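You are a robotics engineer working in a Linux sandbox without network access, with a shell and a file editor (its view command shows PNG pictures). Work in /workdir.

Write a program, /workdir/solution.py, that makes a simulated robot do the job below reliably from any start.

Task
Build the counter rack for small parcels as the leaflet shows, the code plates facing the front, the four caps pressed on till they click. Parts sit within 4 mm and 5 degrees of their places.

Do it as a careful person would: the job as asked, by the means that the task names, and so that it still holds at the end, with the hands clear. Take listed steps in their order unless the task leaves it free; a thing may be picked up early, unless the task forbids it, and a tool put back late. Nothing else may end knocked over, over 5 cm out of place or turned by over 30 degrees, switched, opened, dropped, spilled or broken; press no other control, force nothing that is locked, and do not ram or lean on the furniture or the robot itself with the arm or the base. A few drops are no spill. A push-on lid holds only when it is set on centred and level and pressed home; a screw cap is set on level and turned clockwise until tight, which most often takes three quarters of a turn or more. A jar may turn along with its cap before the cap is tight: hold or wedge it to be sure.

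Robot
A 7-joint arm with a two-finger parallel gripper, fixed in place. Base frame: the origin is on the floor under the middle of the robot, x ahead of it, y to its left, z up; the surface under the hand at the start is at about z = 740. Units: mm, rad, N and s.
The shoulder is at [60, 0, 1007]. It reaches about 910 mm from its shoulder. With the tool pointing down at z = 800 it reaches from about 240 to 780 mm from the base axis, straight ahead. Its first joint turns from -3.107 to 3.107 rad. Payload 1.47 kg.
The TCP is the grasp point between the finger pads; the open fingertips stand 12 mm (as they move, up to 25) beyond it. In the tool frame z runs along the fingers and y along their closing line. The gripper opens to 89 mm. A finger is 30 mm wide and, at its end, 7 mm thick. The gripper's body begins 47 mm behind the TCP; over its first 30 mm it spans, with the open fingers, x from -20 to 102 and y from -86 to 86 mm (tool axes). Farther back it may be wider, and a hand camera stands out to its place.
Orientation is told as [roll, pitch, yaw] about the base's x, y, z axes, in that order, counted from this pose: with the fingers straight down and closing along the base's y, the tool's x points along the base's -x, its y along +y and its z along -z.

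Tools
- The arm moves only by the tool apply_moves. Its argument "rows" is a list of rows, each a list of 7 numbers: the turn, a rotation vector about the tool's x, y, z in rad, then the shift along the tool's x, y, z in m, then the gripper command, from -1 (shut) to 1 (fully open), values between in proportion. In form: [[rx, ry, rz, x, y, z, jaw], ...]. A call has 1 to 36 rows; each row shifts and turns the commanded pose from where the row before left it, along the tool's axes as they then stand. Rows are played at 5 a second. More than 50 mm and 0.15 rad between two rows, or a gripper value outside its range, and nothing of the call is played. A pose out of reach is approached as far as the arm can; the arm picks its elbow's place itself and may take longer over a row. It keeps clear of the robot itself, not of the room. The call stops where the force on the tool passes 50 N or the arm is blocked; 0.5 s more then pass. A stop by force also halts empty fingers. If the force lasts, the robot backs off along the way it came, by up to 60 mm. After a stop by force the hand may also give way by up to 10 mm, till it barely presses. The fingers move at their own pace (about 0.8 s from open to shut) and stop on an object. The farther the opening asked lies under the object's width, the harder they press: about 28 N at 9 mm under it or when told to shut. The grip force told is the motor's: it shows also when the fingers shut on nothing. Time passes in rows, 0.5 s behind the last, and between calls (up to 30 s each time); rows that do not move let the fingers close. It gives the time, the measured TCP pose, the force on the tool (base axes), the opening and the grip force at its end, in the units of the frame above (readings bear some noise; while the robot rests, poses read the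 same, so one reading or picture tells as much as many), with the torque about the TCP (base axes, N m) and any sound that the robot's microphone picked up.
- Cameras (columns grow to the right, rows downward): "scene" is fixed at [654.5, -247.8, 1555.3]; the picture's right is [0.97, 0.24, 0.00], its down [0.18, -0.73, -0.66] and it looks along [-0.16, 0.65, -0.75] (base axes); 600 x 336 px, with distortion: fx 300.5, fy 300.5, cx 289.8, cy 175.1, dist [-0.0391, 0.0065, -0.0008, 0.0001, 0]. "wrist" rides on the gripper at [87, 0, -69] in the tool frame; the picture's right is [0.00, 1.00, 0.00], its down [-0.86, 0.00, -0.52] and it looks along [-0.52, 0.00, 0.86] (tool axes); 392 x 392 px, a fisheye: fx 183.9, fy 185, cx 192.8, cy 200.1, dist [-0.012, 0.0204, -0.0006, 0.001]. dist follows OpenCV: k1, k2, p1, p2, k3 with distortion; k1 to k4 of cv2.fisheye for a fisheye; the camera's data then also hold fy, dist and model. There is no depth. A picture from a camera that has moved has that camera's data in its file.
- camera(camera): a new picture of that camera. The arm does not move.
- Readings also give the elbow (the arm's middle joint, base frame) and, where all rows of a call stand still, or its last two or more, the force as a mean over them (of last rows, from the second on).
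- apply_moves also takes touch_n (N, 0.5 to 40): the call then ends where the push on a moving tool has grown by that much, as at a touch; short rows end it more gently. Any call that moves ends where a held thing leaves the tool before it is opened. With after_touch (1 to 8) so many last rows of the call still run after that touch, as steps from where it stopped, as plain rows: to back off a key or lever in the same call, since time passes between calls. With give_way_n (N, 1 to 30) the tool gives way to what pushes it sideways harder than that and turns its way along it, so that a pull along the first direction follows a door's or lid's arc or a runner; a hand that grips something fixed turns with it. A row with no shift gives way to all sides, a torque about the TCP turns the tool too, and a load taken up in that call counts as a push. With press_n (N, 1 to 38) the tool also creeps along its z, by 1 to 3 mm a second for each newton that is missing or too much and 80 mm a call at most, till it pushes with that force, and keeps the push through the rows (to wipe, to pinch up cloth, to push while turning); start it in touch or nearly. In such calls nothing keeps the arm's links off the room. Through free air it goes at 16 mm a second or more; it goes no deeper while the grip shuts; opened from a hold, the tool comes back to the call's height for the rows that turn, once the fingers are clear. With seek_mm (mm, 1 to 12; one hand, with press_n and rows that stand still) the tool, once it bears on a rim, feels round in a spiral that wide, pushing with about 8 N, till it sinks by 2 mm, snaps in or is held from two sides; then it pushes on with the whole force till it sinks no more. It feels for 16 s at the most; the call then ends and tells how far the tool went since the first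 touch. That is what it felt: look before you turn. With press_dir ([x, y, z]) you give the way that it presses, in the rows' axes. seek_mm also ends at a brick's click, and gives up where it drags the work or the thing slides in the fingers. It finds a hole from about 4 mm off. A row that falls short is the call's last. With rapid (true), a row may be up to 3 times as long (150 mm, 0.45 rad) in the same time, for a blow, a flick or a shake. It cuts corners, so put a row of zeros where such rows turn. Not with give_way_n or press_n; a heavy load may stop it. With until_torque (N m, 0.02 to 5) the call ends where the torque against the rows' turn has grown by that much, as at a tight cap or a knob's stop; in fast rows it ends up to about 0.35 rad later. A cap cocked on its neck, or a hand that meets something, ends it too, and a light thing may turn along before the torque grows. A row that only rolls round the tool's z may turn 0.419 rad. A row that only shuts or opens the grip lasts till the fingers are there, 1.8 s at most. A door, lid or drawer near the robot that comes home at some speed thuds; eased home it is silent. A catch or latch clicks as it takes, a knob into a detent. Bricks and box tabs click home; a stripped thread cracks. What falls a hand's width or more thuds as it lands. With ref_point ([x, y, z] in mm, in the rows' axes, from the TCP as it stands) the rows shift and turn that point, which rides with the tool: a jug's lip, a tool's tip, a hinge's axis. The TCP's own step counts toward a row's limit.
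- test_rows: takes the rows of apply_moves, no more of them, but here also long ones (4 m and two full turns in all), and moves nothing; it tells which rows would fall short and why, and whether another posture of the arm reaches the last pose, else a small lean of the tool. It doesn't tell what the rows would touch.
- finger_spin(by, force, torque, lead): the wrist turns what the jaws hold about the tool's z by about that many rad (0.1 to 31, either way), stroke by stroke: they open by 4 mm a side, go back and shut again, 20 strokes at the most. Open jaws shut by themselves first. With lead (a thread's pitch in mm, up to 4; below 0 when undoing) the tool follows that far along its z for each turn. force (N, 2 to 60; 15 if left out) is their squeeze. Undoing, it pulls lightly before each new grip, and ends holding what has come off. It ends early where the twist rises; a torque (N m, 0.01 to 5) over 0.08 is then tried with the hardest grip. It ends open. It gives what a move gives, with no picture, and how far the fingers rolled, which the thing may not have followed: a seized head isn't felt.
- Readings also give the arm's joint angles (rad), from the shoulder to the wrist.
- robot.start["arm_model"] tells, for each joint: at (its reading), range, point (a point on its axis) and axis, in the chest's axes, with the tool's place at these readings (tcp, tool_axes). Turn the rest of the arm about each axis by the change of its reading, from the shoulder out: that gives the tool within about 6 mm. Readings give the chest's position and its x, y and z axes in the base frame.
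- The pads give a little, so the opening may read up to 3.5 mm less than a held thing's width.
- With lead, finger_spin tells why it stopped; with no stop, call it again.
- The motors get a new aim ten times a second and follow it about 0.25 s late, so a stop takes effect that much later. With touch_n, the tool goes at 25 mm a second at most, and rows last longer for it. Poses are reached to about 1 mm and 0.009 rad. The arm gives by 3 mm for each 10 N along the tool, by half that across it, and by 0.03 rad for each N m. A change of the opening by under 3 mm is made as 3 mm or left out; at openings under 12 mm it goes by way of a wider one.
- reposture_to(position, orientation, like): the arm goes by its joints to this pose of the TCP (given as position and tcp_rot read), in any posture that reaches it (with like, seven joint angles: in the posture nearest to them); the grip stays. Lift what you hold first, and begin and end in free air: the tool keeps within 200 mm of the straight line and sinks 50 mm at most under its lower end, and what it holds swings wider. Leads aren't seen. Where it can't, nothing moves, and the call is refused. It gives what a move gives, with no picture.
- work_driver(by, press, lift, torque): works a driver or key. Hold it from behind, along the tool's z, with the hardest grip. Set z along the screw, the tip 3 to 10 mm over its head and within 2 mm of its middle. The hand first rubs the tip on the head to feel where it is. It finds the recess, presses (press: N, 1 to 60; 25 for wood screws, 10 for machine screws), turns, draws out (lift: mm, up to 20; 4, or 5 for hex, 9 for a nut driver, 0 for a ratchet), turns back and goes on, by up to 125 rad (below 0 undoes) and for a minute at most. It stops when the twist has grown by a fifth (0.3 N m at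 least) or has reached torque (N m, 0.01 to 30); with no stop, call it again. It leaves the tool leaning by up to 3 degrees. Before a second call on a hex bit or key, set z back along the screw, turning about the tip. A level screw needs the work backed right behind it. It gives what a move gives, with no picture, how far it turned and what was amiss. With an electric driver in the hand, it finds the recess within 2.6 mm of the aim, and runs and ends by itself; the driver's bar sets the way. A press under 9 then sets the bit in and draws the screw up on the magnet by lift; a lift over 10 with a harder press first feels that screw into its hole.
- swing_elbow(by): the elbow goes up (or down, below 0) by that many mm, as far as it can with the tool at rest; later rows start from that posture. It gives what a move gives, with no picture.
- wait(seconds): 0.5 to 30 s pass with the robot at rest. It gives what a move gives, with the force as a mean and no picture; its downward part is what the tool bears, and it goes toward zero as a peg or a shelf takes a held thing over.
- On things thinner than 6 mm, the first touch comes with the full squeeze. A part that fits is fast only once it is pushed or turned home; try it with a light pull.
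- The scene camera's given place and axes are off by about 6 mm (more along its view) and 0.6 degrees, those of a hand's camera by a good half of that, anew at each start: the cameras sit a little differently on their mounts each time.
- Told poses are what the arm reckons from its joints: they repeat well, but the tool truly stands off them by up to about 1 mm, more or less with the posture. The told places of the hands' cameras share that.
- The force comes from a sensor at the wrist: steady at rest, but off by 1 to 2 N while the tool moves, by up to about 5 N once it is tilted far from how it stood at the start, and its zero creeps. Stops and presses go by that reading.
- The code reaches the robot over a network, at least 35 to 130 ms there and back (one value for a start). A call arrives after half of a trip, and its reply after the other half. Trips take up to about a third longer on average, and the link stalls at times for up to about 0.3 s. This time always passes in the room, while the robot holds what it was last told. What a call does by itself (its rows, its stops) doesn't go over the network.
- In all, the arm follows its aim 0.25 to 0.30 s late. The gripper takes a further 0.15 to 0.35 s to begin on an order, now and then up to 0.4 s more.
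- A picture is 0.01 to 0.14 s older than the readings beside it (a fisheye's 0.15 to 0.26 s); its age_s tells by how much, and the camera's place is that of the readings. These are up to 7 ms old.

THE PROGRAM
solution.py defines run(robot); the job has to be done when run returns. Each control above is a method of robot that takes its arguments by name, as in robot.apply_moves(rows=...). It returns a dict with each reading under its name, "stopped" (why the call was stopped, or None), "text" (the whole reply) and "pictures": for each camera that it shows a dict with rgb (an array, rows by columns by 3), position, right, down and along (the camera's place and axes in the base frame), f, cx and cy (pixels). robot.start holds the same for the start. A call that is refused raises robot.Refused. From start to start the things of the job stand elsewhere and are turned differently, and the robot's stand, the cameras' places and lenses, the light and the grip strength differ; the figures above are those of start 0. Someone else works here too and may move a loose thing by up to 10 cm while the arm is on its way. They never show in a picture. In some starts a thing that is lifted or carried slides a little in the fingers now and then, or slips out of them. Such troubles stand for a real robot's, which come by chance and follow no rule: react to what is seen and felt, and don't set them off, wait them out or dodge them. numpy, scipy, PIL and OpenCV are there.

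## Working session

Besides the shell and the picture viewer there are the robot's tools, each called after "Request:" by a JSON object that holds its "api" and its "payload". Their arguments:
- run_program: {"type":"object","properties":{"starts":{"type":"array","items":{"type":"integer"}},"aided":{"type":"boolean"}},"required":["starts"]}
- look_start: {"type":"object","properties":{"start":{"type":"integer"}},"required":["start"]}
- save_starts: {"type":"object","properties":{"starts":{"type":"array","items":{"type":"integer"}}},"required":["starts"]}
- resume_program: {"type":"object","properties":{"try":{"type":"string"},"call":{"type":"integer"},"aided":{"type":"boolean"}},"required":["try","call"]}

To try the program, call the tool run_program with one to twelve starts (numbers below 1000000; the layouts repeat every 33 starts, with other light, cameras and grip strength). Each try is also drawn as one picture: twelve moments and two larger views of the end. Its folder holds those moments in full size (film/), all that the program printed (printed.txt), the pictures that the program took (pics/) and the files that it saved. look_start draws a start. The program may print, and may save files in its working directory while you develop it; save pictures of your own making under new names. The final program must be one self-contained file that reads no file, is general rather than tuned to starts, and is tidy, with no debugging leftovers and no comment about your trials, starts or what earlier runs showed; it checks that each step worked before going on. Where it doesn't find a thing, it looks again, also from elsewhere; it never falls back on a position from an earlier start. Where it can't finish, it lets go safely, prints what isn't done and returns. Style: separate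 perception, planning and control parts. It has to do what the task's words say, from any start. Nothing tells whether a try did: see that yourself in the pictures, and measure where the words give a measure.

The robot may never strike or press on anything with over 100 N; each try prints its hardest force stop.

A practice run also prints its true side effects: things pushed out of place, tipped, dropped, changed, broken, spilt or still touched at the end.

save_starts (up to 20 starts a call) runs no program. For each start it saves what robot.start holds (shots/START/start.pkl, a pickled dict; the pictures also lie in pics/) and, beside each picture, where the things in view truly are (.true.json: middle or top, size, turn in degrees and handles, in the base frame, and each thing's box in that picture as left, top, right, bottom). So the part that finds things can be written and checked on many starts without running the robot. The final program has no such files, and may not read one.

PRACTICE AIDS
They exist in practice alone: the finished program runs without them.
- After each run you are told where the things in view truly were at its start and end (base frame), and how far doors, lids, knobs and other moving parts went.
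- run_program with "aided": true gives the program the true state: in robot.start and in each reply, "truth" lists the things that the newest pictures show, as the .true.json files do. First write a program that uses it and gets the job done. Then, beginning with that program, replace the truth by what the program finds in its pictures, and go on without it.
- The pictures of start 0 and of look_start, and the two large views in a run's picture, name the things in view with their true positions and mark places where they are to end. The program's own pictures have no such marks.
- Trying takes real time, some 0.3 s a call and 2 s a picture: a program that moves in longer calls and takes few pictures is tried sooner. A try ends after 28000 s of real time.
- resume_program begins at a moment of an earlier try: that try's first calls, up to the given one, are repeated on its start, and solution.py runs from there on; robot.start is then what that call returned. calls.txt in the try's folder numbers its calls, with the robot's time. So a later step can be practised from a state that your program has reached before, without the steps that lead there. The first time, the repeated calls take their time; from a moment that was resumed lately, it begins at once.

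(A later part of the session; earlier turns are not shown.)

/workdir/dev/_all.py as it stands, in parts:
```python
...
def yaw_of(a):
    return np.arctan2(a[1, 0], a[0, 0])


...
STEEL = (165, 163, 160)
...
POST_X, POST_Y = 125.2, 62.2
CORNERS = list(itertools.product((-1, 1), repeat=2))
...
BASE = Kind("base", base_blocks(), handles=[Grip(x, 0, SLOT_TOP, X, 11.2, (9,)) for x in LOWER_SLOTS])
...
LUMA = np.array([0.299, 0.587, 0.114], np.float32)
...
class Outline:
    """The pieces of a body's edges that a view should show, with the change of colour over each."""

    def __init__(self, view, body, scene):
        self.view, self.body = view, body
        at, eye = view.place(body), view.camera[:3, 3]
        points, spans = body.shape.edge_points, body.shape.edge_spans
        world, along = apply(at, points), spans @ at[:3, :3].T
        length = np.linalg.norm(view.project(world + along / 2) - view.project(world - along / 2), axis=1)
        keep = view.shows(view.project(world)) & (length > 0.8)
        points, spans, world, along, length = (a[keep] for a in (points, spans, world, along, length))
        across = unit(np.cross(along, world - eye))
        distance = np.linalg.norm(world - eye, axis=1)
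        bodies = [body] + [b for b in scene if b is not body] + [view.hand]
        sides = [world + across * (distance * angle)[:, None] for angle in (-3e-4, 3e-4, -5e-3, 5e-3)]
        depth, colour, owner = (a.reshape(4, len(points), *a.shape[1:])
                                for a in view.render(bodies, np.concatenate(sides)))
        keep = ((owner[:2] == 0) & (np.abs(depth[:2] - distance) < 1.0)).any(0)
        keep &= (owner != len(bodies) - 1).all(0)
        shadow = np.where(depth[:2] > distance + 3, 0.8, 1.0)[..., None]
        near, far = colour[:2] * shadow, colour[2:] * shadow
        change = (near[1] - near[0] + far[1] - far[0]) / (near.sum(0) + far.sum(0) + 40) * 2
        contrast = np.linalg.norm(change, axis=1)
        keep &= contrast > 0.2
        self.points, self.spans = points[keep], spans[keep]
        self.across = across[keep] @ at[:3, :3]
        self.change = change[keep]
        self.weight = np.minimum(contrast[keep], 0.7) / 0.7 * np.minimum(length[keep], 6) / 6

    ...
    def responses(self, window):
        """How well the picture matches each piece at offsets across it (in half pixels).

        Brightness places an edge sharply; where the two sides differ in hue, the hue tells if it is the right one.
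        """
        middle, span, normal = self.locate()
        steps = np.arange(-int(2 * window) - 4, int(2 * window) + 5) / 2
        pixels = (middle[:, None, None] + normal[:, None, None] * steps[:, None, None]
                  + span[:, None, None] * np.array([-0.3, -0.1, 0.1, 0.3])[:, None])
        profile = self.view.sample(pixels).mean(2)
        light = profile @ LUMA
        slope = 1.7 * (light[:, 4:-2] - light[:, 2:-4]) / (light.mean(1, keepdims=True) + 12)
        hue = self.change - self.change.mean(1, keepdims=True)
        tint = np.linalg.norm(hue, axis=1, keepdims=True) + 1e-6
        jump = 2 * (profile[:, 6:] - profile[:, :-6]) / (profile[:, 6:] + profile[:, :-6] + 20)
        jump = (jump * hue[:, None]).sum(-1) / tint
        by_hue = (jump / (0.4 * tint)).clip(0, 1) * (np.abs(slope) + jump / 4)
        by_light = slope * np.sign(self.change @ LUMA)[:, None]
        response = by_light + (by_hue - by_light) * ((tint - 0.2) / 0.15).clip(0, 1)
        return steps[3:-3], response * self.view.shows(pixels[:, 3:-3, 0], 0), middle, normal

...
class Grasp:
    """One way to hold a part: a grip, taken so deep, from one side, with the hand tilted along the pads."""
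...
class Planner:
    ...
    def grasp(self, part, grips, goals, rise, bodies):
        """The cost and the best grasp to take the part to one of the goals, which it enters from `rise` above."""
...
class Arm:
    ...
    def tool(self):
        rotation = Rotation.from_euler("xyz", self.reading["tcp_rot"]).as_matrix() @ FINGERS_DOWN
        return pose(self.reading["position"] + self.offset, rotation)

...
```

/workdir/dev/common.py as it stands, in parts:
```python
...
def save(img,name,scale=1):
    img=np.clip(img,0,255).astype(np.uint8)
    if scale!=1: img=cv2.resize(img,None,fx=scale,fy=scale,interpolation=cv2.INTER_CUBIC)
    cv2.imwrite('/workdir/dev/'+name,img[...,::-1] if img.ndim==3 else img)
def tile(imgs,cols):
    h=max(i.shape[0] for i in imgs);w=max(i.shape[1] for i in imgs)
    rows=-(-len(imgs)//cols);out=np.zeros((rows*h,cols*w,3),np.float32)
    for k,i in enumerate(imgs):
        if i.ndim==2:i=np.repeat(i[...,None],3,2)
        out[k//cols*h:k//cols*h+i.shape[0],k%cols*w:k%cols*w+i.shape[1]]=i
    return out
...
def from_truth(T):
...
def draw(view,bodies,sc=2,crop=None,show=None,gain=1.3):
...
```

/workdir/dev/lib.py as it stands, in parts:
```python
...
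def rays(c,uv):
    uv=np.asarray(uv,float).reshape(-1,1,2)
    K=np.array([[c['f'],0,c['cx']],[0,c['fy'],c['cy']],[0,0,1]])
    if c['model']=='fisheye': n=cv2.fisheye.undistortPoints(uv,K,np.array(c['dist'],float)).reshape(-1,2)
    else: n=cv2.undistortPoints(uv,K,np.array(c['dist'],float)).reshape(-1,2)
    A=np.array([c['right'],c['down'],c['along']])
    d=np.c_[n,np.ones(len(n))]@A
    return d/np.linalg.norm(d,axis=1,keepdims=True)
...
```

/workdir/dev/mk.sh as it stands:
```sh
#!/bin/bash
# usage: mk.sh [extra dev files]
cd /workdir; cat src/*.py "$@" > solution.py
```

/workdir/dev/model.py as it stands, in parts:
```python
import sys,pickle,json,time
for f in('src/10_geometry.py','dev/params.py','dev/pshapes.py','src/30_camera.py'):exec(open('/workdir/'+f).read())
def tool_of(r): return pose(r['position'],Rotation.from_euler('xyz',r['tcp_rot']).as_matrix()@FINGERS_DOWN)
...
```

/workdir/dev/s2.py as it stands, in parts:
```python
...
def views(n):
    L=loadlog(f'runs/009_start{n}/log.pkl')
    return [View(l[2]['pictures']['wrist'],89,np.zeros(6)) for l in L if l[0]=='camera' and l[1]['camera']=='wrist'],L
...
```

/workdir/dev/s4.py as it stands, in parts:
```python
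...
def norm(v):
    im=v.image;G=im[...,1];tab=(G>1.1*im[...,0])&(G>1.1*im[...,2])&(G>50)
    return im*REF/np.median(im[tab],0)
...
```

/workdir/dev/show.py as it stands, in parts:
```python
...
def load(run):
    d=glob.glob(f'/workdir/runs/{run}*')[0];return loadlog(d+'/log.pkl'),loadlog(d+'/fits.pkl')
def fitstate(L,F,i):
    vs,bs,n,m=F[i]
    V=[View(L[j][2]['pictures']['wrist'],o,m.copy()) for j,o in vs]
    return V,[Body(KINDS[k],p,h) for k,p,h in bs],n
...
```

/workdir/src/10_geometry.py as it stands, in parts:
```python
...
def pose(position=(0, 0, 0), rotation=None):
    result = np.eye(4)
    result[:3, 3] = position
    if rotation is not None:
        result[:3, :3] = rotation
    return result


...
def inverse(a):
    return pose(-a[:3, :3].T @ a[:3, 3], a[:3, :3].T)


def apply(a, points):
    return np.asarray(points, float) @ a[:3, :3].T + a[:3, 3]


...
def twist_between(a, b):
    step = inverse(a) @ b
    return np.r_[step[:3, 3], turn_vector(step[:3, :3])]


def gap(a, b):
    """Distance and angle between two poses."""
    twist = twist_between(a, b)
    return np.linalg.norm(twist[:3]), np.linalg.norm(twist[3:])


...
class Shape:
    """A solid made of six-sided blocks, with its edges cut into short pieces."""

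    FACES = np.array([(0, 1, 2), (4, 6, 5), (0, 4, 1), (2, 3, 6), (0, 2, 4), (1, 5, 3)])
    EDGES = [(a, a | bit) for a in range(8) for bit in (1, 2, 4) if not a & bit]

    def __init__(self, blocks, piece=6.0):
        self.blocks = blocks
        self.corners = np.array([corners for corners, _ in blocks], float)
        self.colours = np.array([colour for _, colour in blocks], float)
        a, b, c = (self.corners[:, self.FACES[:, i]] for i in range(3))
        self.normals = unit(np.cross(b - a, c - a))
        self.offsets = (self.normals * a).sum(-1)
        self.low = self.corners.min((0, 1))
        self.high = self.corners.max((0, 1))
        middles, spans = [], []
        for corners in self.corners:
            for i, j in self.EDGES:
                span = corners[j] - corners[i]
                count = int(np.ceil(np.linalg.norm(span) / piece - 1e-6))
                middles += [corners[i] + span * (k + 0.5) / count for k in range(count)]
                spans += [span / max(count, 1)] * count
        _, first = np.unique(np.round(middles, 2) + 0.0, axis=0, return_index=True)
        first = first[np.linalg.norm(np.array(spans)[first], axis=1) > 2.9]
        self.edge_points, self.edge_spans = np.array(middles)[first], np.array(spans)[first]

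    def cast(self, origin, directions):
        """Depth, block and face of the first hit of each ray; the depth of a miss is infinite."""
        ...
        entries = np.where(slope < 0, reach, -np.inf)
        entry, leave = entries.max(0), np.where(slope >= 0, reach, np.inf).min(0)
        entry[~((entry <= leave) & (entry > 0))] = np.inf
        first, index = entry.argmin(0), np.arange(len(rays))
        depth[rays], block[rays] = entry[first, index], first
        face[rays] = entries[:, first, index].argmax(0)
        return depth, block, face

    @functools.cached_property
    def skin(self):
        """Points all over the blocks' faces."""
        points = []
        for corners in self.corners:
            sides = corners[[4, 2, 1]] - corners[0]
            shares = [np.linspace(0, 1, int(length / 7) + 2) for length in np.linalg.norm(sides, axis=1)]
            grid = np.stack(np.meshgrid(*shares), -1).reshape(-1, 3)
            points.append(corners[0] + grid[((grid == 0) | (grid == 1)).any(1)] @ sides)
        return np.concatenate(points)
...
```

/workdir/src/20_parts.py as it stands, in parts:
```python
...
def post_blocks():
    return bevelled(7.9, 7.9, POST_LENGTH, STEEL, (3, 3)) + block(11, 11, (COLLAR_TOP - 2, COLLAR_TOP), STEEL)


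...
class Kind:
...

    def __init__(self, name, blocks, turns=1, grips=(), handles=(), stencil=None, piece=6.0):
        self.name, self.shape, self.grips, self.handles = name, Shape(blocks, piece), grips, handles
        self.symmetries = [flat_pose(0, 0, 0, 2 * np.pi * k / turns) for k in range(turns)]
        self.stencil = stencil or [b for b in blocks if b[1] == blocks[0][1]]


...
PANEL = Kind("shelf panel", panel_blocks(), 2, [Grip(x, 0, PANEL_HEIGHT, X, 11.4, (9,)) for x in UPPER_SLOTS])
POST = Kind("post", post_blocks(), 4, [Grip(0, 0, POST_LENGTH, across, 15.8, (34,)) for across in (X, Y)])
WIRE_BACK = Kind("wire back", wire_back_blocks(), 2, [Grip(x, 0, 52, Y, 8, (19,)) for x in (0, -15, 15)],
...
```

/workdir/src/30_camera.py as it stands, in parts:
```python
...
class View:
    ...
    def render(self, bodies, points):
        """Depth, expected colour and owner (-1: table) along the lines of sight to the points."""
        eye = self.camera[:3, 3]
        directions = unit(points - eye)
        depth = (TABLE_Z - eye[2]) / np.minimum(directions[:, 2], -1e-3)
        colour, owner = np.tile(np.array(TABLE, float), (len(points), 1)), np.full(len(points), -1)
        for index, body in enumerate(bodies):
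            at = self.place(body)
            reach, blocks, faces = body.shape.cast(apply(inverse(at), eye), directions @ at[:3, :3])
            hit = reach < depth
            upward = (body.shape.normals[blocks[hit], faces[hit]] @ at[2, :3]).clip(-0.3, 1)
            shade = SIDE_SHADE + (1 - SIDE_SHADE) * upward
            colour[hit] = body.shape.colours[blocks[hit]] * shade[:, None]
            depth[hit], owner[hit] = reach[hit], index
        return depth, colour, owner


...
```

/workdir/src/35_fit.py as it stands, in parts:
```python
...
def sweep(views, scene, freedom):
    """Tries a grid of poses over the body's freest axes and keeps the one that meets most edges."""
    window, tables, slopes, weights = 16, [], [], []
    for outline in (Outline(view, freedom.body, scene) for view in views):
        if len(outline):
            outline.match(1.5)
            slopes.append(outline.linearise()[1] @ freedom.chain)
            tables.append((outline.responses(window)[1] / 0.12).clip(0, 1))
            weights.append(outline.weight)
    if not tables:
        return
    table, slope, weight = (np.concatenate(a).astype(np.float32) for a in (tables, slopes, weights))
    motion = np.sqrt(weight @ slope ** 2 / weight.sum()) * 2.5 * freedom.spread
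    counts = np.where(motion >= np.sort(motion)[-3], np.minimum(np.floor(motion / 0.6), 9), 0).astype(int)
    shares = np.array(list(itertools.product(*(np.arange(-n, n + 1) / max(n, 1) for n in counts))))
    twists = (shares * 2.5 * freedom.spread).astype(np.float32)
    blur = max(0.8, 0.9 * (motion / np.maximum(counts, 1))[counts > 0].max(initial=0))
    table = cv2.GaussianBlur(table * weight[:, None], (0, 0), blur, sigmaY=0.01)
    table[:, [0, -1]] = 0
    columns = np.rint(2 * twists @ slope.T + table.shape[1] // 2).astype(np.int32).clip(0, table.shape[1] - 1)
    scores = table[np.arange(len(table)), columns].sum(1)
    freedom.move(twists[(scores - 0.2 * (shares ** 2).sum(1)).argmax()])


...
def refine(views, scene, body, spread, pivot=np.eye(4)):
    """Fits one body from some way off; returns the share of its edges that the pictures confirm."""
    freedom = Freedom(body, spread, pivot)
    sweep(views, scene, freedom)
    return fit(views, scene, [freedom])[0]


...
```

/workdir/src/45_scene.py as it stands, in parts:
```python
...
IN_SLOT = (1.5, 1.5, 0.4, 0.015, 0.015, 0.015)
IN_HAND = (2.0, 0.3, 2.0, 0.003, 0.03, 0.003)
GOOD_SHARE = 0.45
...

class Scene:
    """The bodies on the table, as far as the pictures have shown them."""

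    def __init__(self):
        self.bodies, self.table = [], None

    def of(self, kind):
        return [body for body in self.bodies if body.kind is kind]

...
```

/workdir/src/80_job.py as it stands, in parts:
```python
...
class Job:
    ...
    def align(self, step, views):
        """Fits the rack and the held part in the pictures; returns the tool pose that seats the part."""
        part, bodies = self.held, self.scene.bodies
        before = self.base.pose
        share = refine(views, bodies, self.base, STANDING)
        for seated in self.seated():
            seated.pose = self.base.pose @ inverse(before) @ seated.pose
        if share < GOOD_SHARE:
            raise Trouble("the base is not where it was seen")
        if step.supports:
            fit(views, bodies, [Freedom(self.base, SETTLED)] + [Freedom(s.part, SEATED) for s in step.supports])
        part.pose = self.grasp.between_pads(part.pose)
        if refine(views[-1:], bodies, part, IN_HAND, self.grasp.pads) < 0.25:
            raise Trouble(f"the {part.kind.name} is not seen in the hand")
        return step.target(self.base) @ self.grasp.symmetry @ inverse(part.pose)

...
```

View /workdir/dev/a.png

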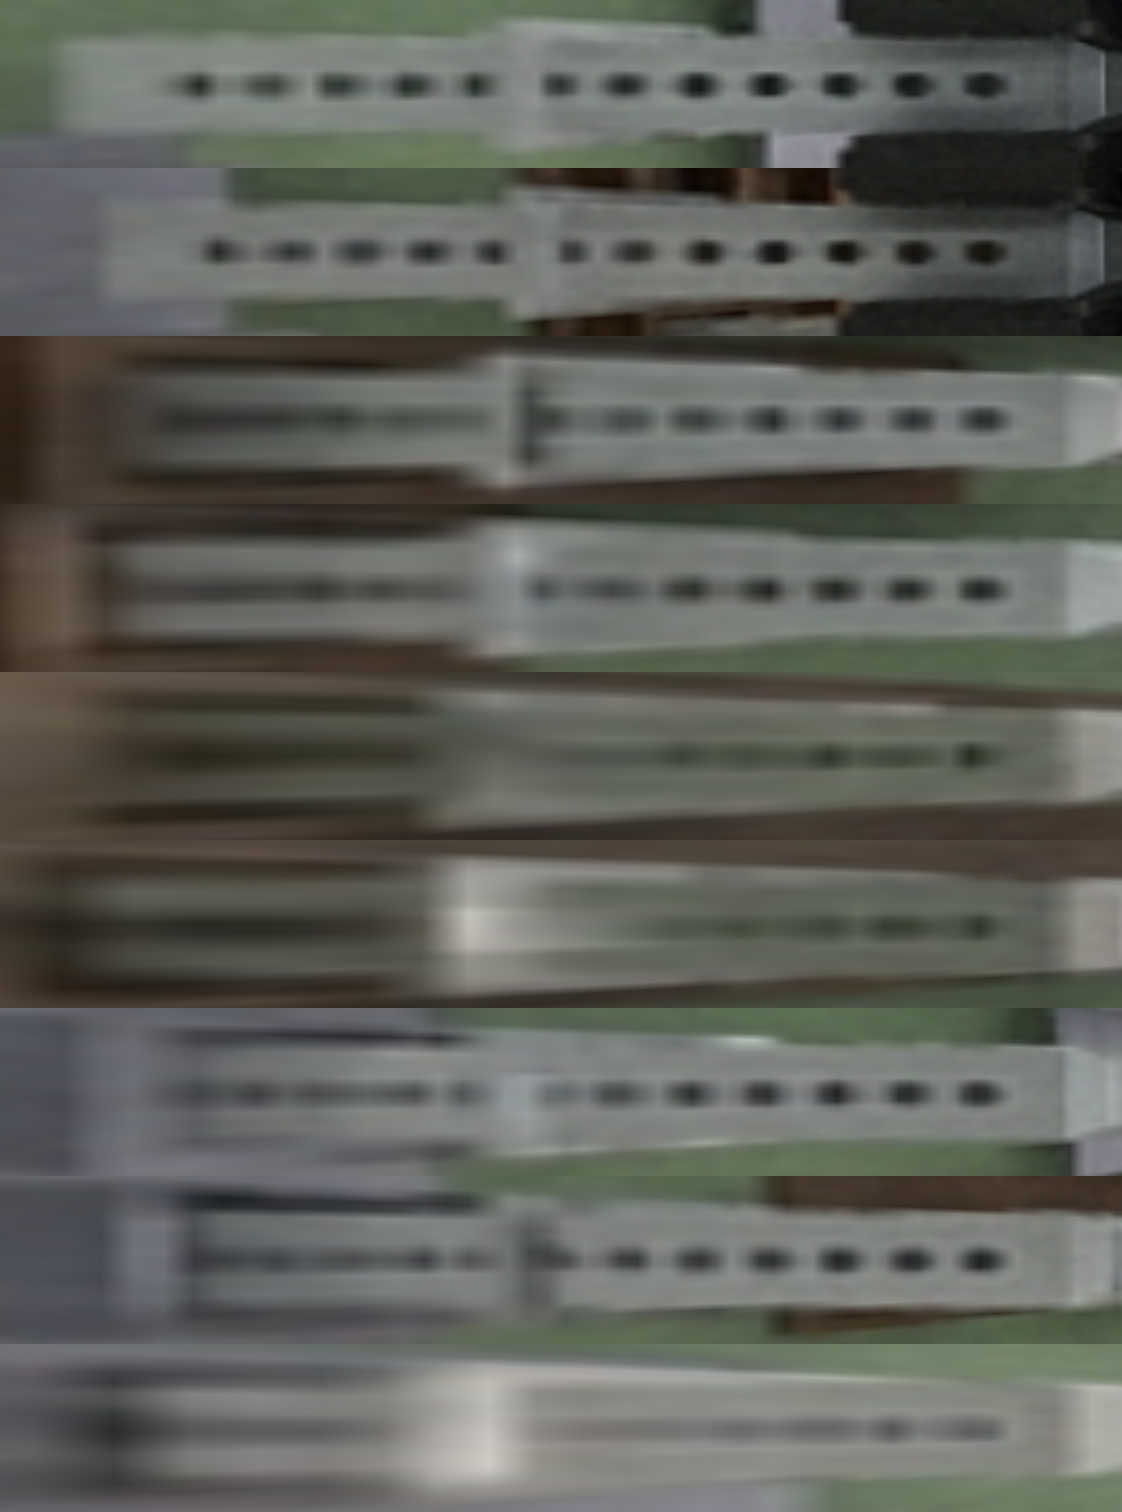

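```bash
cd /workdir && python - <<'E'
import re
def sub(p,a,b):
    s=open(p).read();assert a in s,(p,a);open(p,'w').write(s.replace(a,b))
sub('src/10_geometry.py','''    """A solid made of six-sided blocks, with its edges cut into short pieces."""''','''    """A solid made of six-sided blocks, with its edges cut into short pieces.

    `holes` are the middles and outward normals of dark round holes in its upright faces.
    """''')
sub('src/10_geometry.py','''    def __init__(self, blocks, piece=6.0):
        self.blocks = blocks
''','''    HOLE_RADIUS = 2.0

    def __init__(self, blocks, piece=6.0, holes=()):
        self.blocks, self.holes = blocks, np.reshape([middle for middle, _ in holes], (-1, 3))
''')
sub('src/10_geometry.py','''        _, first = np.unique(''','''        for middle, normal in holes:
            for outward in (Z, -Z, np.cross(Z, normal), np.cross(normal, Z)):
                middles.append(middle + outward * self.HOLE_RADIUS)
                spans.append(np.cross(outward, normal) * 3)
        _, first = np.unique(''')
sub('src/10_geometry.py','''    @functools.cached_property
    def skin''','''    def in_hole(self, points):
        return (np.linalg.norm(points[:, None] - self.holes, axis=-1) < self.HOLE_RADIUS).any(1)

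    @functools.cached_property
    def skin''')
sub('src/30_camera.py','''            reach, blocks, faces = body.shape.cast(apply(inverse(at), eye), directions @ at[:3, :3])
''','''            origin, rays = apply(inverse(at), eye), directions @ at[:3, :3]
            reach, blocks, faces = body.shape.cast(origin, rays)
''')
sub('src/30_camera.py','''            colour[hit] = body''','''            shade[body.shape.in_hole(origin + rays[hit] * reach[hit, None])] *= 0.3
            colour[hit] = body''')
sub('src/20_parts.py','''handles=(), stencil=None, piece=6.0):
        self.name, self.shape, self.grips, self.handles = name, Shape(blocks, piece), grips, handles''','''handles=(), stencil=None, piece=6.0, holes=()):
        self.name, self.shape, self.grips, self.handles = name, Shape(blocks, piece, holes), grips, handles''')
sub('src/20_parts.py','''(34,)) for across in (X, Y)])''','''(34,)) for across in (X, Y)],
            holes=[(side * 7.9 + Z * z, side) for side in (X, Y, -X, -Y) for z in range(26, 159, 12)])''')
sub('src/45_scene.py','IN_HAND = (2.0, 0.3, 2.0, 0.003, 0.03, 0.003)','GRIPPED = (0.8, 0.3, 0.8, 0.003, 0.005, 0.003)\nSLID = (3.0, 0.3, 3.0, 0.003, 0.05, 0.003)')
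sub('src/45_scene.py','''class Scene:''','''def refine_held(view, scene, part, pivot):
    """Fits the held part where it was, unless the picture clearly shows that it slid; returns its share."""
    fits, before = [], part.pose
    for spread, handicap in ((GRIPPED, 0.0), (SLID, 0.07)):
        part.pose = before
        share = refine([view], scene, part, spread, pivot)
        fits.append((share - handicap, share, part.pose))
    _, share, part.pose = max(fits, key=lambda entry: entry[0])
    return share


class Scene:''')
sub('src/80_job.py','refine(views[-1:], bodies, part, IN_HAND, self.grasp.pads)','refine_held(views[-1], bodies, part, self.grasp.pads)')
sub('src/35_fit.py','np.minimum(np.floor(motion / 0.6), 9)','np.minimum(np.floor(motion / 0.6), finest)')
sub('src/35_fit.py','''    counts = np.where''','''    finest = max(9, int(np.cbrt(1e7 / len(table)) / 2))
    counts = np.where''')
sub('src/35_fit.py','''    shares = np.array(list(itertools.product(*(np.arange(-n, n + 1) / max(n, 1) for n in counts))))''','''    shares = np.stack(np.meshgrid(*(np.arange(-n, n + 1) / max(n, 1) for n in counts)), -1).reshape(-1, 6)''')
E
cat > dev/z3.py <<'E'
exec(open('/workdir/dev/show.py').read().split("if __name__")[0])
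out=[]
for run,ii in (('012',(2,4,8,10,12,16)),('014',(26,28,34,36,40,42,44,48,50,52,56,60))):
  L,F=load(run)
  for i in ii:
    V,B,n=fitstate(L,F,i);b=B[0]
    G=[(Grasp(gr,gr.depths[0],f,np.radians(t)),s) for gr in b.kind.grips[:2] for f in(0,np.pi) for t in(0,10,-10) for s in b.kind.symmetries[:1]]
    g=min(G,key=lambda e:np.dot(gap(inverse(e[0].tool),b.pose),[1,300]))[0]
    b.pose=inverse(g.tool);r=[];t0=time.time()
    for sp in (GRIPPED,SLID):
        b.pose=inverse(g.tool);s=refine(V[-1:],B,b,sp,g.pads)
        t=twist_between(inverse(g.tool)@g.pads,b.pose@g.pads);r+=[round(s,2),t[:3],np.degrees(t[4]).round(1)]
    print(i,*r,round(time.time()-t0,2))
    out.append(draw(V[-1],B,3,(150,80,230,270),[b]))
save(tile(out,9),'a.png')
E
python dev/z3.py
```

```text
2 0.7 [-0.48  0.2  -0.19] -0.0 0.81 [-1.01  0.21  0.22] 1.3 0.06
4 0.69 [-0.62  0.14 -0.55] 0.0 0.66 [-0.91  0.12 -1.56] -0.9 0.09
8 0.85 [-0.52  0.26 -0.53] 0.1 0.85 [-0.31  0.28 -0.91] 0.4 0.08
10 0.84 [-0.45  0.24 -0.57] 0.1 0.85 [-0.2   0.28 -0.98] 0.5 0.09
12 0.7 [0.88 0.37 0.33] -0.1 0.87 [ 1.64  0.38 -4.53] -5.0 0.08
16 0.45 [ 0.    0.36 -0.02] 0.0 0.46 [ 2.25  0.29 -0.6 ] 0.2 0.1
26 0.64 [0.12 0.1  0.05] 0.1 0.64 [-0.86  0.08  0.93] 0.4 0.14
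28 0.68 [-0.09  0.11  0.14] 0.0 0.66 [-1.29  0.08  1.3 ] 0.5 0.13
34 0.68 [ 0.12  0.11 -0.46] 0.1 0.67 [ 0.51  0.12 -0.9 ] 0.1 0.15
36 0.69 [ 0.01  0.14 -0.37] 0.2 0.69 [-0.05  0.14 -0.38] 0.3 0.15
40 0.61 [0.14 0.18 0.18] 0.0 0.64 [-0.66  0.16  1.39] 0.1 0.14
42 0.68 [0.1  0.12 0.32] 0.0 0.68 [-0.67  0.12  1.13] 0.2 0.14
44 0.65 [-0.16  0.02  0.69] -0.4 0.65 [-0.51  0.01  1.05] -0.4 0.14
48 0.42 [1.17 0.1  0.59] 0.2 0.54 [-2.38  0.11 -5.13] 1.7 0.21
50 0.43 [1.1  0.07 0.66] 0.2 0.53 [-2.48 -0.01 -5.34] 1.7 0.2
52 0.34 [0.86 0.06 0.71] 0.2 0.49 [-3.56  0.03 -3.13] -5.2 0.2
56 0.3 [0.73 0.01 0.07] 0.2 0.48 [-3.31 -0.03 -3.23] -5.3 0.19
60 0.4 [0.56 0.09 1.21] -0.0 0.57 [0.56 0.1  1.32] -2.6 0.19
```

View /workdir/dev/a.png

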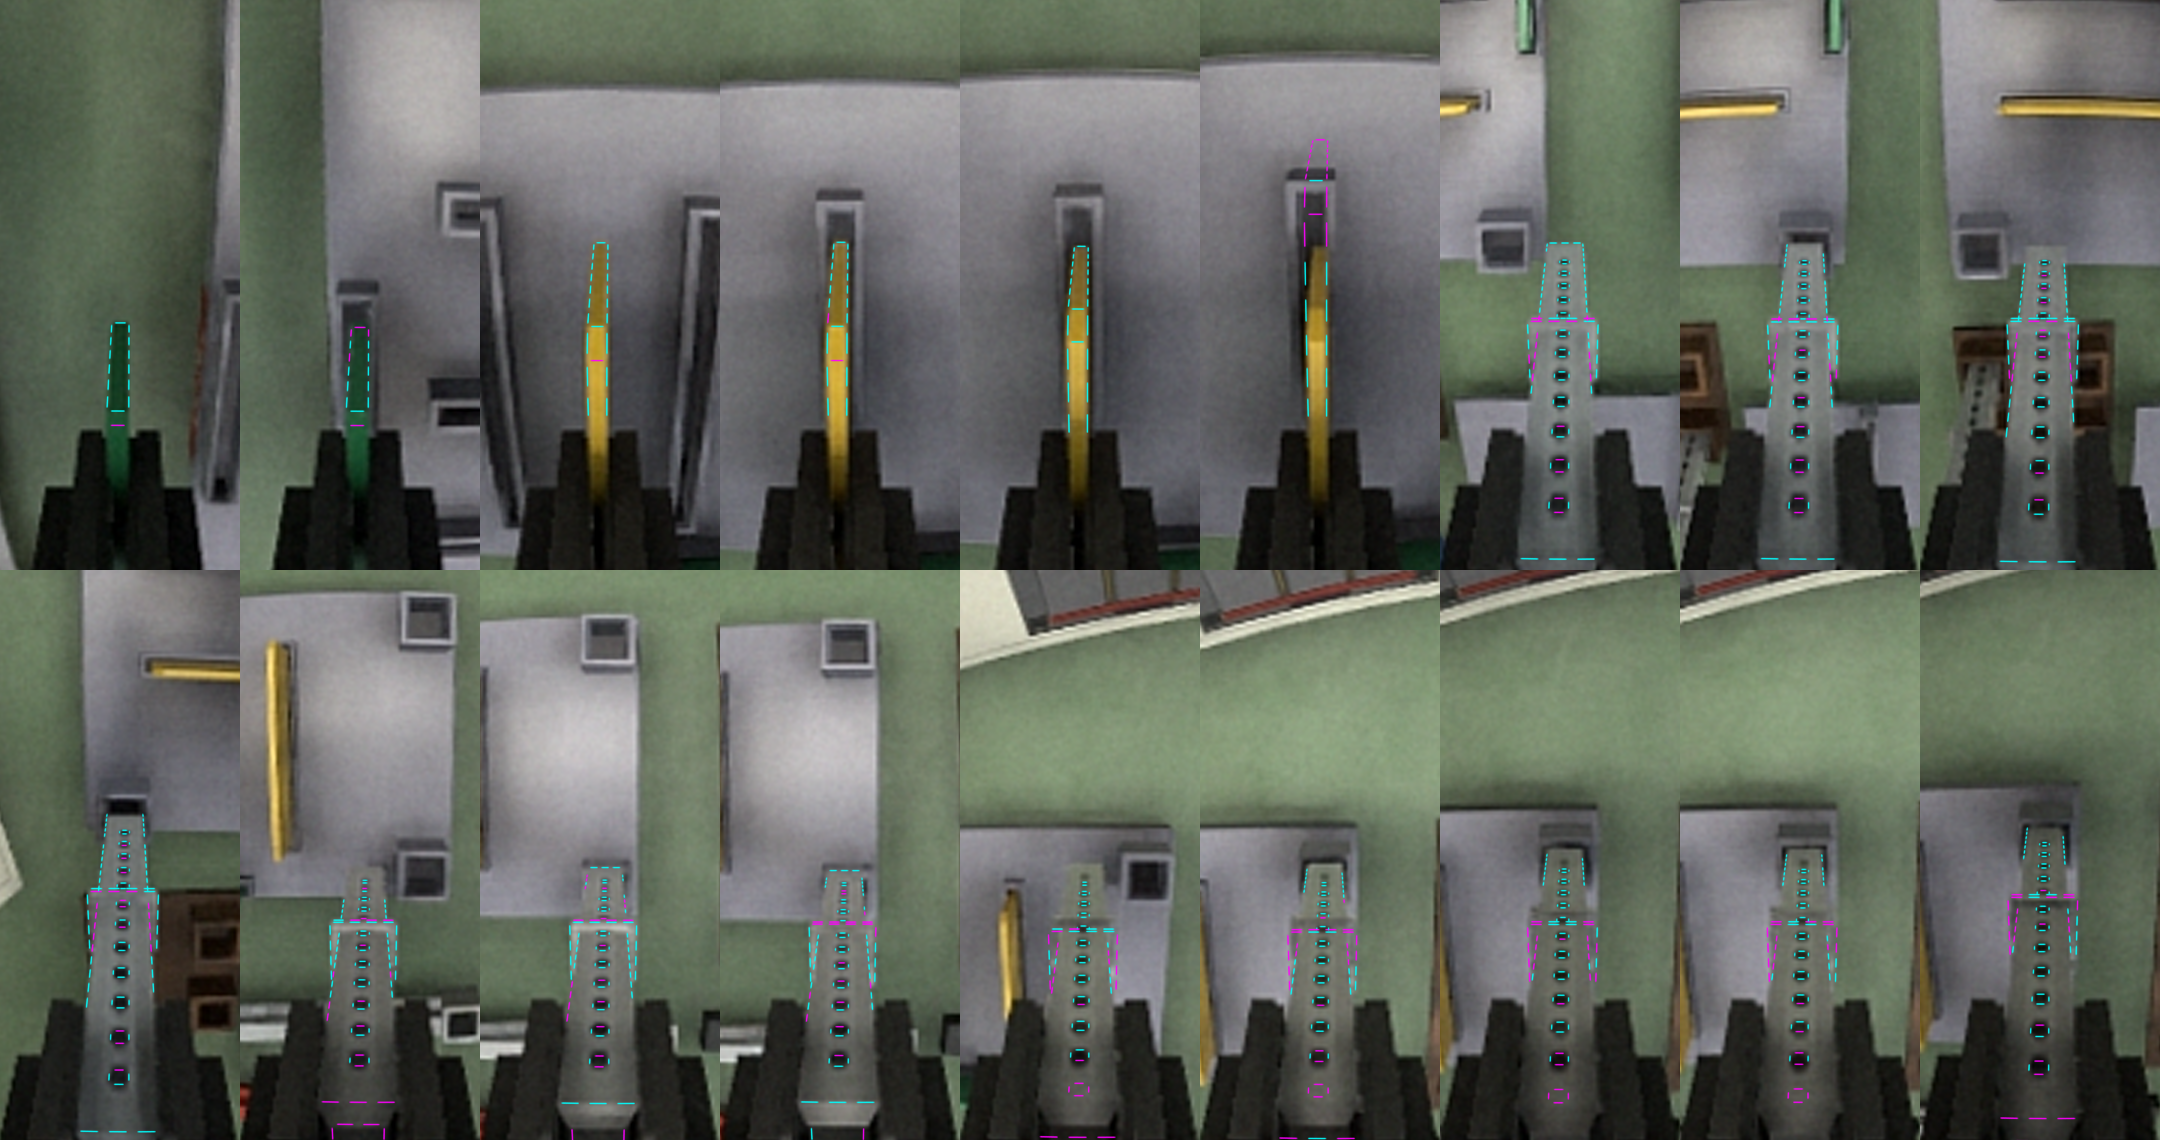

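```bash
cd /workdir && cat > dev/ed.py <<'E'
def sub(p,a,b,n=1):
    import glob
    p=glob.glob('/workdir/src/'+p+'*')[0] if '/' not in p else p
    s=open(p).read();assert s.count(a)>=1,(p,a);assert n==0 or s.count(a)==n,(p,a,s.count(a));open(p,'w').write(s.replace(a,b))
E
python - <<'E'
import sys;sys.path.insert(0,'/workdir/dev')
from ed import sub
sub('10','HOLE_RADIUS = 2.0','HOLE_RADIUS = 2.3')
sub('10','''    def in_hole(self, points):
        return (np.linalg.norm(points[:, None] - self.holes, axis=-1) < self.HOLE_RADIUS).any(1)''','''    def in_hole(self, points, margin=0.0):
        return (np.linalg.norm(points[:, None] - self.holes, axis=-1) < self.HOLE_RADIUS + margin).any(1)''')
sub('30','''        contrast = np.linalg.norm(change, axis=1)
''','''        mirror = (body.shape.colours == STEEL).all() & ~body.shape.in_hole(points, 0.1)
        change[mirror] = 0
        contrast = np.where(mirror, 0.4, np.linalg.norm(change, axis=1))
''')
sub('30','''        by_light = slope * np.sign(self.change @ LUMA)[:, None]
''','''        by_light = np.where(self.change.any(1)[:, None], slope * np.sign(self.change @ LUMA)[:, None], np.abs(slope))
''')
sub('30','''    """The pieces of a body's edges that a view should show, with the change of colour over each."""''','''    """The pieces of a body's edges that a view should show, with the change of colour over each.

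    Bright steel mirrors its surroundings, so that the change over its edges is not known and left at zero.
    """''')
E
sed -i "s/(('012',(2,4,8,10,12,16)),/(('012',(2,4,12,14)),/; s/b.kind.grips\[:2\]/b.kind.grips[:2 if b.kind is POST else 1]/" dev/z3.py; python dev/z3.py
```

```text
2 0.7 [-0.48  0.2  -0.19] -0.0 0.81 [-1.01  0.21  0.22] 1.3 0.07
4 0.69 [-0.62  0.14 -0.55] 0.0 0.66 [-0.91  0.12 -1.56] -0.9 0.09
12 0.7 [0.88 0.37 0.33] -0.1 0.87 [ 1.64  0.38 -4.53] -5.0 0.09
14 0.72 [1.3  0.43 0.51] -0.1 0.84 [ 0.84  0.4  -2.42] -4.4 0.1
26 0.69 [ 0.26  0.13 -0.62] 0.2 0.72 [ 1.18  0.16 -1.58] -0.0 0.16
28 0.69 [ 0.19 -0.06 -0.24] 0.1 0.75 [ 1.33  0.03 -1.57] -0.1 0.15
34 0.72 [ 0.1   0.07 -0.71] 0.1 0.77 [ 1.61  0.13 -2.24] -0.4 0.17
36 0.76 [ 0.    0.11 -0.6 ] 0.1 0.79 [ 1.38  0.15 -2.05] -0.3 0.16
40 0.68 [ 0.37  0.11 -0.15] 0.1 0.69 [ 1.5   0.13 -1.18] -0.1 0.14
42 0.68 [ 0.43  0.02 -0.01] 0.1 0.68 [ 1.68  0.01 -1.27] -0.2 0.12
44 0.65 [ 0.04 -0.15  0.42] -0.3 0.67 [ 0.89 -0.13 -0.28] -0.7 0.12
48 0.59 [ 1.05 -0.1   0.32] 0.3 0.62 [ 1.91 -0.07 -0.78] 0.3 0.16
50 0.69 [ 1.06 -0.04  0.24] 0.3 0.72 [ 1.7  -0.01 -0.62] 0.4 0.17
52 0.4 [ 1.12 -0.2   1.4 ] 0.0 0.66 [ 1.37 -0.02  1.19] -6.5 0.17
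56 0.43 [ 1.37 -0.05  1.44] 0.1 0.64 [ 1.   -0.12  1.17] -6.3 0.16
60 0.49 [ 0.32 -0.01  0.46] -0.0 0.71 [1.15 0.09 0.91] -3.0 0.15
```

```bash
cd /workdir && sed -i 's/bevelled(7.9, 7.9, POST_LENGTH/bevelled(8, 8, POST_LENGTH/; s/side \* 7.9 + Z/side * 8 + Z/; s/across, 15.8, (34,)/across, 16, (34,)/' src/20_parts.py && sed -i 's/HOLE_RADIUS = 2.3/HOLE_RADIUS = 2.25/' src/10_geometry.py && python dev/z3.py | tail -12 && dev/mk.sh dev/dbg.py && cat > dev/lg.sh <<'E'
#!/bin/bash
# usage: lg.sh RUN [from call] [to call]
awk -v a=${2:-0} -v b=${3:-99999} '{ if (substr($0,1,1)=="[") {c=substr($0,2,4)+0}; if (c>=a && c<=b) print }' /workdir/runs/$1*/log.txt | sed -E "s/follow \{'step': ([0-9.]+), 'touch_n': ([0-9.]+)\} stop:/T\2/; s/the force on the tool[^(]*//; s/-0\.0/0/g; s/ 0\.0/ 0/g; s/\(0\.0/(0/g; s/  +/ /g" | grep -v '^ *\(File\|\^\|~\|Traceback\)' | cut -c1-${W:-150}
E
chmod +x dev/lg.sh; grep -n "" runs/014_start0/calls.txt | sed -n 78,84p | cut -c1-150
```

```text
26 0.71 [ 0.17  0.14 -0.6 ] 0.1 0.72 [ 0.73  0.15 -1.25] 0.1 0.19
28 0.72 [ 0.13 -0.01 -0.33] 0.1 0.75 [ 0.73  0.06 -1.07] -0.0 0.19
34 0.72 [ 0.08  0.09 -0.72] 0.1 0.75 [ 1.15  0.13 -1.76] -0.3 0.2
36 0.78 [-0.06  0.14 -0.64] 0.1 0.81 [ 1.63  0.1  -2.52] -0.4 0.21
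40 0.71 [ 0.3   0.12 -0.17] 0.1 0.72 [ 1.13  0.12 -0.93] -0.1 0.18
42 0.7 [ 0.37 -0.   -0.04] 0.0 0.7 [ 1.17  0.02 -0.86] -0.1 0.18
44 0.67 [-0.1  -0.11  0.38] -0.3 0.68 [ 0.48 -0.1  -0.03] -0.6 0.17
48 0.61 [ 1.01 -0.07  0.31] 0.3 0.64 [ 1.74 -0.05 -0.76] 0.3 0.21
50 0.71 [ 1.03 -0.01  0.13] 0.4 0.74 [ 1.65  0.05 -0.69] 0.4 0.23
52 0.44 [ 1.4  -0.18  1.6 ] 0.0 0.66 [ 0.65 -0.02  1.75] -6.4 0.22
56 0.45 [1.4  0.02 1.47] 0.1 0.66 [ 0.25 -0.1   1.79] -6.1 0.23
60 0.49 [ 0.24 -0.    0.55] -0.0 0.71 [0.74 0.11 1.25] -2.9 0.24
78:78 164.5 s apply_moves
79:79 166.8 s apply_moves
80:80 168.4 s apply_moves
81:81 168.6 s camera
82:82 172.8 s apply_moves
83:83 172.9 s camera
84:84 174.2 s apply_moves
```

Request:
{"api": "run_program", "payload": {"starts": [0]}}

```text
start 0: the program ran to its end; ended at 47 s after 20 calls; force stops 0; side effects: none; picture: runs/015_start0/film.png
truly, at the start (base frame, mm): rack base middle [470.0, 412.0, 762.0], turned -47.0 degrees; rack post middle [343.0, 644.0, 833.0], turned -45.0 degrees; rack post middle [380.0, 607.0, 833.0], turned -45.0 degrees; rack post middle [303.0, 605.0, 833.0], turned -45.0 degrees; rack post middle [340.0, 568.0, 833.0], turned -45.0 degrees; front beam middle [316.0, 242.0, 753.0], turned -51.0 degrees; rear beam middle [371.0, 281.0, 753.0], turned -44.0 degrees; shelf panel middle [178.0, 525.0, 764.0], turned 45.0 degrees; wire back middle [282.0, 821.0, 766.0], turned 61.0 degrees; shelf divider middle [628.0, 277.0, 768.0], turned -45.0 degrees; shelf divider middle [656.0, 249.0, 768.0], turned -45.0 degrees; shelf divider middle [684.0, 221.0, 768.0], turned -45.0 degrees; shelf divider middle [713.0, 192.0, 768.0], turned -45.0 degrees; shelf divider middle [741.0, 164.0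, 768.0], turned -45.0 degrees; code plate middle [566.0, 176.0, 763.0], turned -45.0 degrees; code plate middle [640.0, 103.0, 763.0], turned -45.0 degrees
truly, at the end (base frame, mm): rack base middle [418.0, 389.0, 762.0], turned -48.0 degrees; rack post middle [343.0, 644.0, 833.0], turned -45.0 degrees; rack post middle [380.0, 607.0, 833.0], turned -45.0 degrees; rack post middle [303.0, 605.0, 833.0], turned -45.0 degrees; rack post middle [340.0, 568.0, 833.0], turned -45.0 degrees; front beam middle [316.0, 242.0, 753.0], turned -51.0 degrees; rear beam middle [371.0, 281.0, 753.0], turned -44.0 degrees; shelf panel middle [178.0, 525.0, 764.0], turned 45.0 degrees; shelf divider middle [628.0, 277.0, 768.0], turned -45.0 degrees; shelf divider middle [656.0, 249.0, 768.0], turned -45.0 degrees; shelf divider middle [684.0, 221.0, 768.0], turned -45.0 degrees; shelf divider middle [713.0, 192.0, 768.0], turned -45.0 degrees; shelf divider middle [741.0, 164.0, 768.0], turned -45.0 degrees; code plate middle [566.0, 176.0, 763.0], turned -45.0 degrees; code plate middle [640.0, 103.0, 763.0], turned -45.0 degrees; post cap middle [488.0, 161.0, 747.0], turned -50.0 degrees
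EXC Trouble('the base is not where it was seen')
seated 0 calls 21 cpu 18 troubles ['the base is not where it was seen']
```

```bash
cd /workdir && cat dev/p1.py && ls -la --time-style=full-iso runs/014_start0 | head -20 && cat > dev/l1.py <<'E'
exec(open('/workdir/dev/common.py').read())
import json
for n in range(33):
    T=[]
    for f in glob.glob(f'/workdir/shots/{n}/pics/*.true.json'):
        j=json.load(open(f));T+=j if isinstance(j,list) else j.get('things',[])
    B=from_truth(T);b=[x for x in B if x.kind is BASE][0]
    r=lambda p:np.hypot(p[0]-60,p[1])
    print(n,round(r(b.middle)),'corner',round(max(r(apply(b.pose,(i*POST_X,j*POST_Y,0))) for i,j in CORNERS)),round(np.degrees(yaw_of(b.pose))),end=' | ')
E
python dev/l1.py
```

```text
exec(open('/workdir/dev/common.py').read())
def truth_scene(n):
    st=pickle.load(open(f'/workdir/shots/{n}/start.pkl','rb'))
    T=json.load(open(f'/workdir/shots/{n}/pics/000_scene.true.json'))['things']
    B=from_truth(T);base=[b for b in B if b.kind is BASE][0]
    D=[b for b in B if b.kind is DIVIDER];P=[b for b in B if b.kind is POST]
    yaw=yaw_of(D[0].pose)
    if len(D)==5:
        c=np.mean([b.pose[:3,3] for b in D],0);B.append(Body(TRAY,flat_pose(c[0],c[1],740,yaw)))
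    if len(P)==4:
        c=np.mean([b.pose[:3,3] for b in P],0);B.append(Body(STAND,flat_pose(c[0],c[1],740,yaw)))
    G=[b for b in B if b.kind is GREEN_PLATE]
    if len(G)==2:
        G.sort(key=lambda b:b.pose[:3,3]@turn(Z*yaw)[:,0]);G[1].kind=PURPLE_PLATE
    return st,B,base
if __name__=='__main__':
  for n in ([int(a) for a in sys.argv[1:]] or range(33)):
    st,B,base=truth_scene(n);pl=Planner(Kinematics(st));t=time.time()
    loose=[b for b in B];line=f'{n:2d} '
    for s in leaflet_steps():
        cand=[b for b in loose if b.kind is s.kind]
        seat=base.pose@s.seat
        if not cand:
            p=Body(s.kind,base.pose@flat_pose(0,-250,0));cand=[p];B.append(p);loose.append(p)
        p=min(cand,key=lambda b:np.linalg.norm(b.middle[:2]))
        rise=Relief([b for b in B if b is not p],8).lifted(seat,p.shape.skin,8)[2,3]-seat[2,3]
        c,g=pl.grasp(p,s.kind.grips,[seat@k for k in s.kind.symmetries],rise,B)
        line+=s.kind.name[:2]+(f'{np.degrees(abs(g.tilt)):.0f}/{c:.1f} ' if g else ' XXXX ')
        loose.remove(p);p.pose=seat
    print(line,round(time.time()-t,1))
total 23960
drwxr-xr-x  4 agent agent     4096 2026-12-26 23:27:58.431479962 +0000 .
drwxr-xr-x 26 agent agent     4096 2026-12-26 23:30:04.015485966 +0000 ..
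-rw-r--r--  1 agent agent     3817 1970-01-01 00:00:00.000000000 +0000 calls.txt
drwxr-xr-x  2 agent agent     4096 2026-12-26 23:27:58.411479961 +0000 film
-rw-r--r--  1 agent agent  1392702 1970-01-01 00:00:00.000000000 +0000 film.png
-rw-r--r--  1 agent agent    48044 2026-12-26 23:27:45.539950080 +0000 fits.pkl
-rw-r--r--  1 agent agent 22973979 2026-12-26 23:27:45.535479346 +0000 log.pkl
-rw-r--r--  1 agent agent    13640 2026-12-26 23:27:45.527905242 +0000 log.txt
drwxr-xr-x  2 agent agent     4096 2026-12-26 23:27:40.471673608 +0000 pics
-rw-r--r--  1 agent agent      126 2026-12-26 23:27:45.523479345 +0000 printed.txt
-rw-r--r--  1 agent agent    70533 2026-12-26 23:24:31.489471423 +0000 solution.py
0 581 corner 660 -47 | 1 644 corner 732 -55 | 2 589 corner 686 -45 | 3 559 corner 657 -46 | 4 540 corner 617 -43 | 5 599 corner 673 -46 | 6 595 corner 692 125 | 7 612 corner 689 -36 | 8 624 corner 713 -43 | 9 580 corner 662 -45 | 10 552 corner 639 -33 | 11 608 corner 692 -50 | 12 598 corner 680 -41 | 13 574 corner 659 -48 | 14 591 corner 671 -47 | 15 550 corner 628 -54 | 16 538 corner 616 -52 | 17 510 corner 600 -47 | 18 531 corner 634 -44 | 19 479 corner 562 -96 | 20 595 corner 697 139 | 21 561 corner 646 -45 | 22 591 corner 681 -56 | 23 585 corner 692 -43 | 24 574 corner 651 130 | 25 653 corner 734 88 | 26 542 corner 630 -37 | 27 574 corner 667 -43 | 28 541 corner 630 -29 | 29 583 corner 660 -48 | 30 586 corner 681 144 | 31 567 corner 647 -46 | 32 615 corner 713 -40 | 
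```

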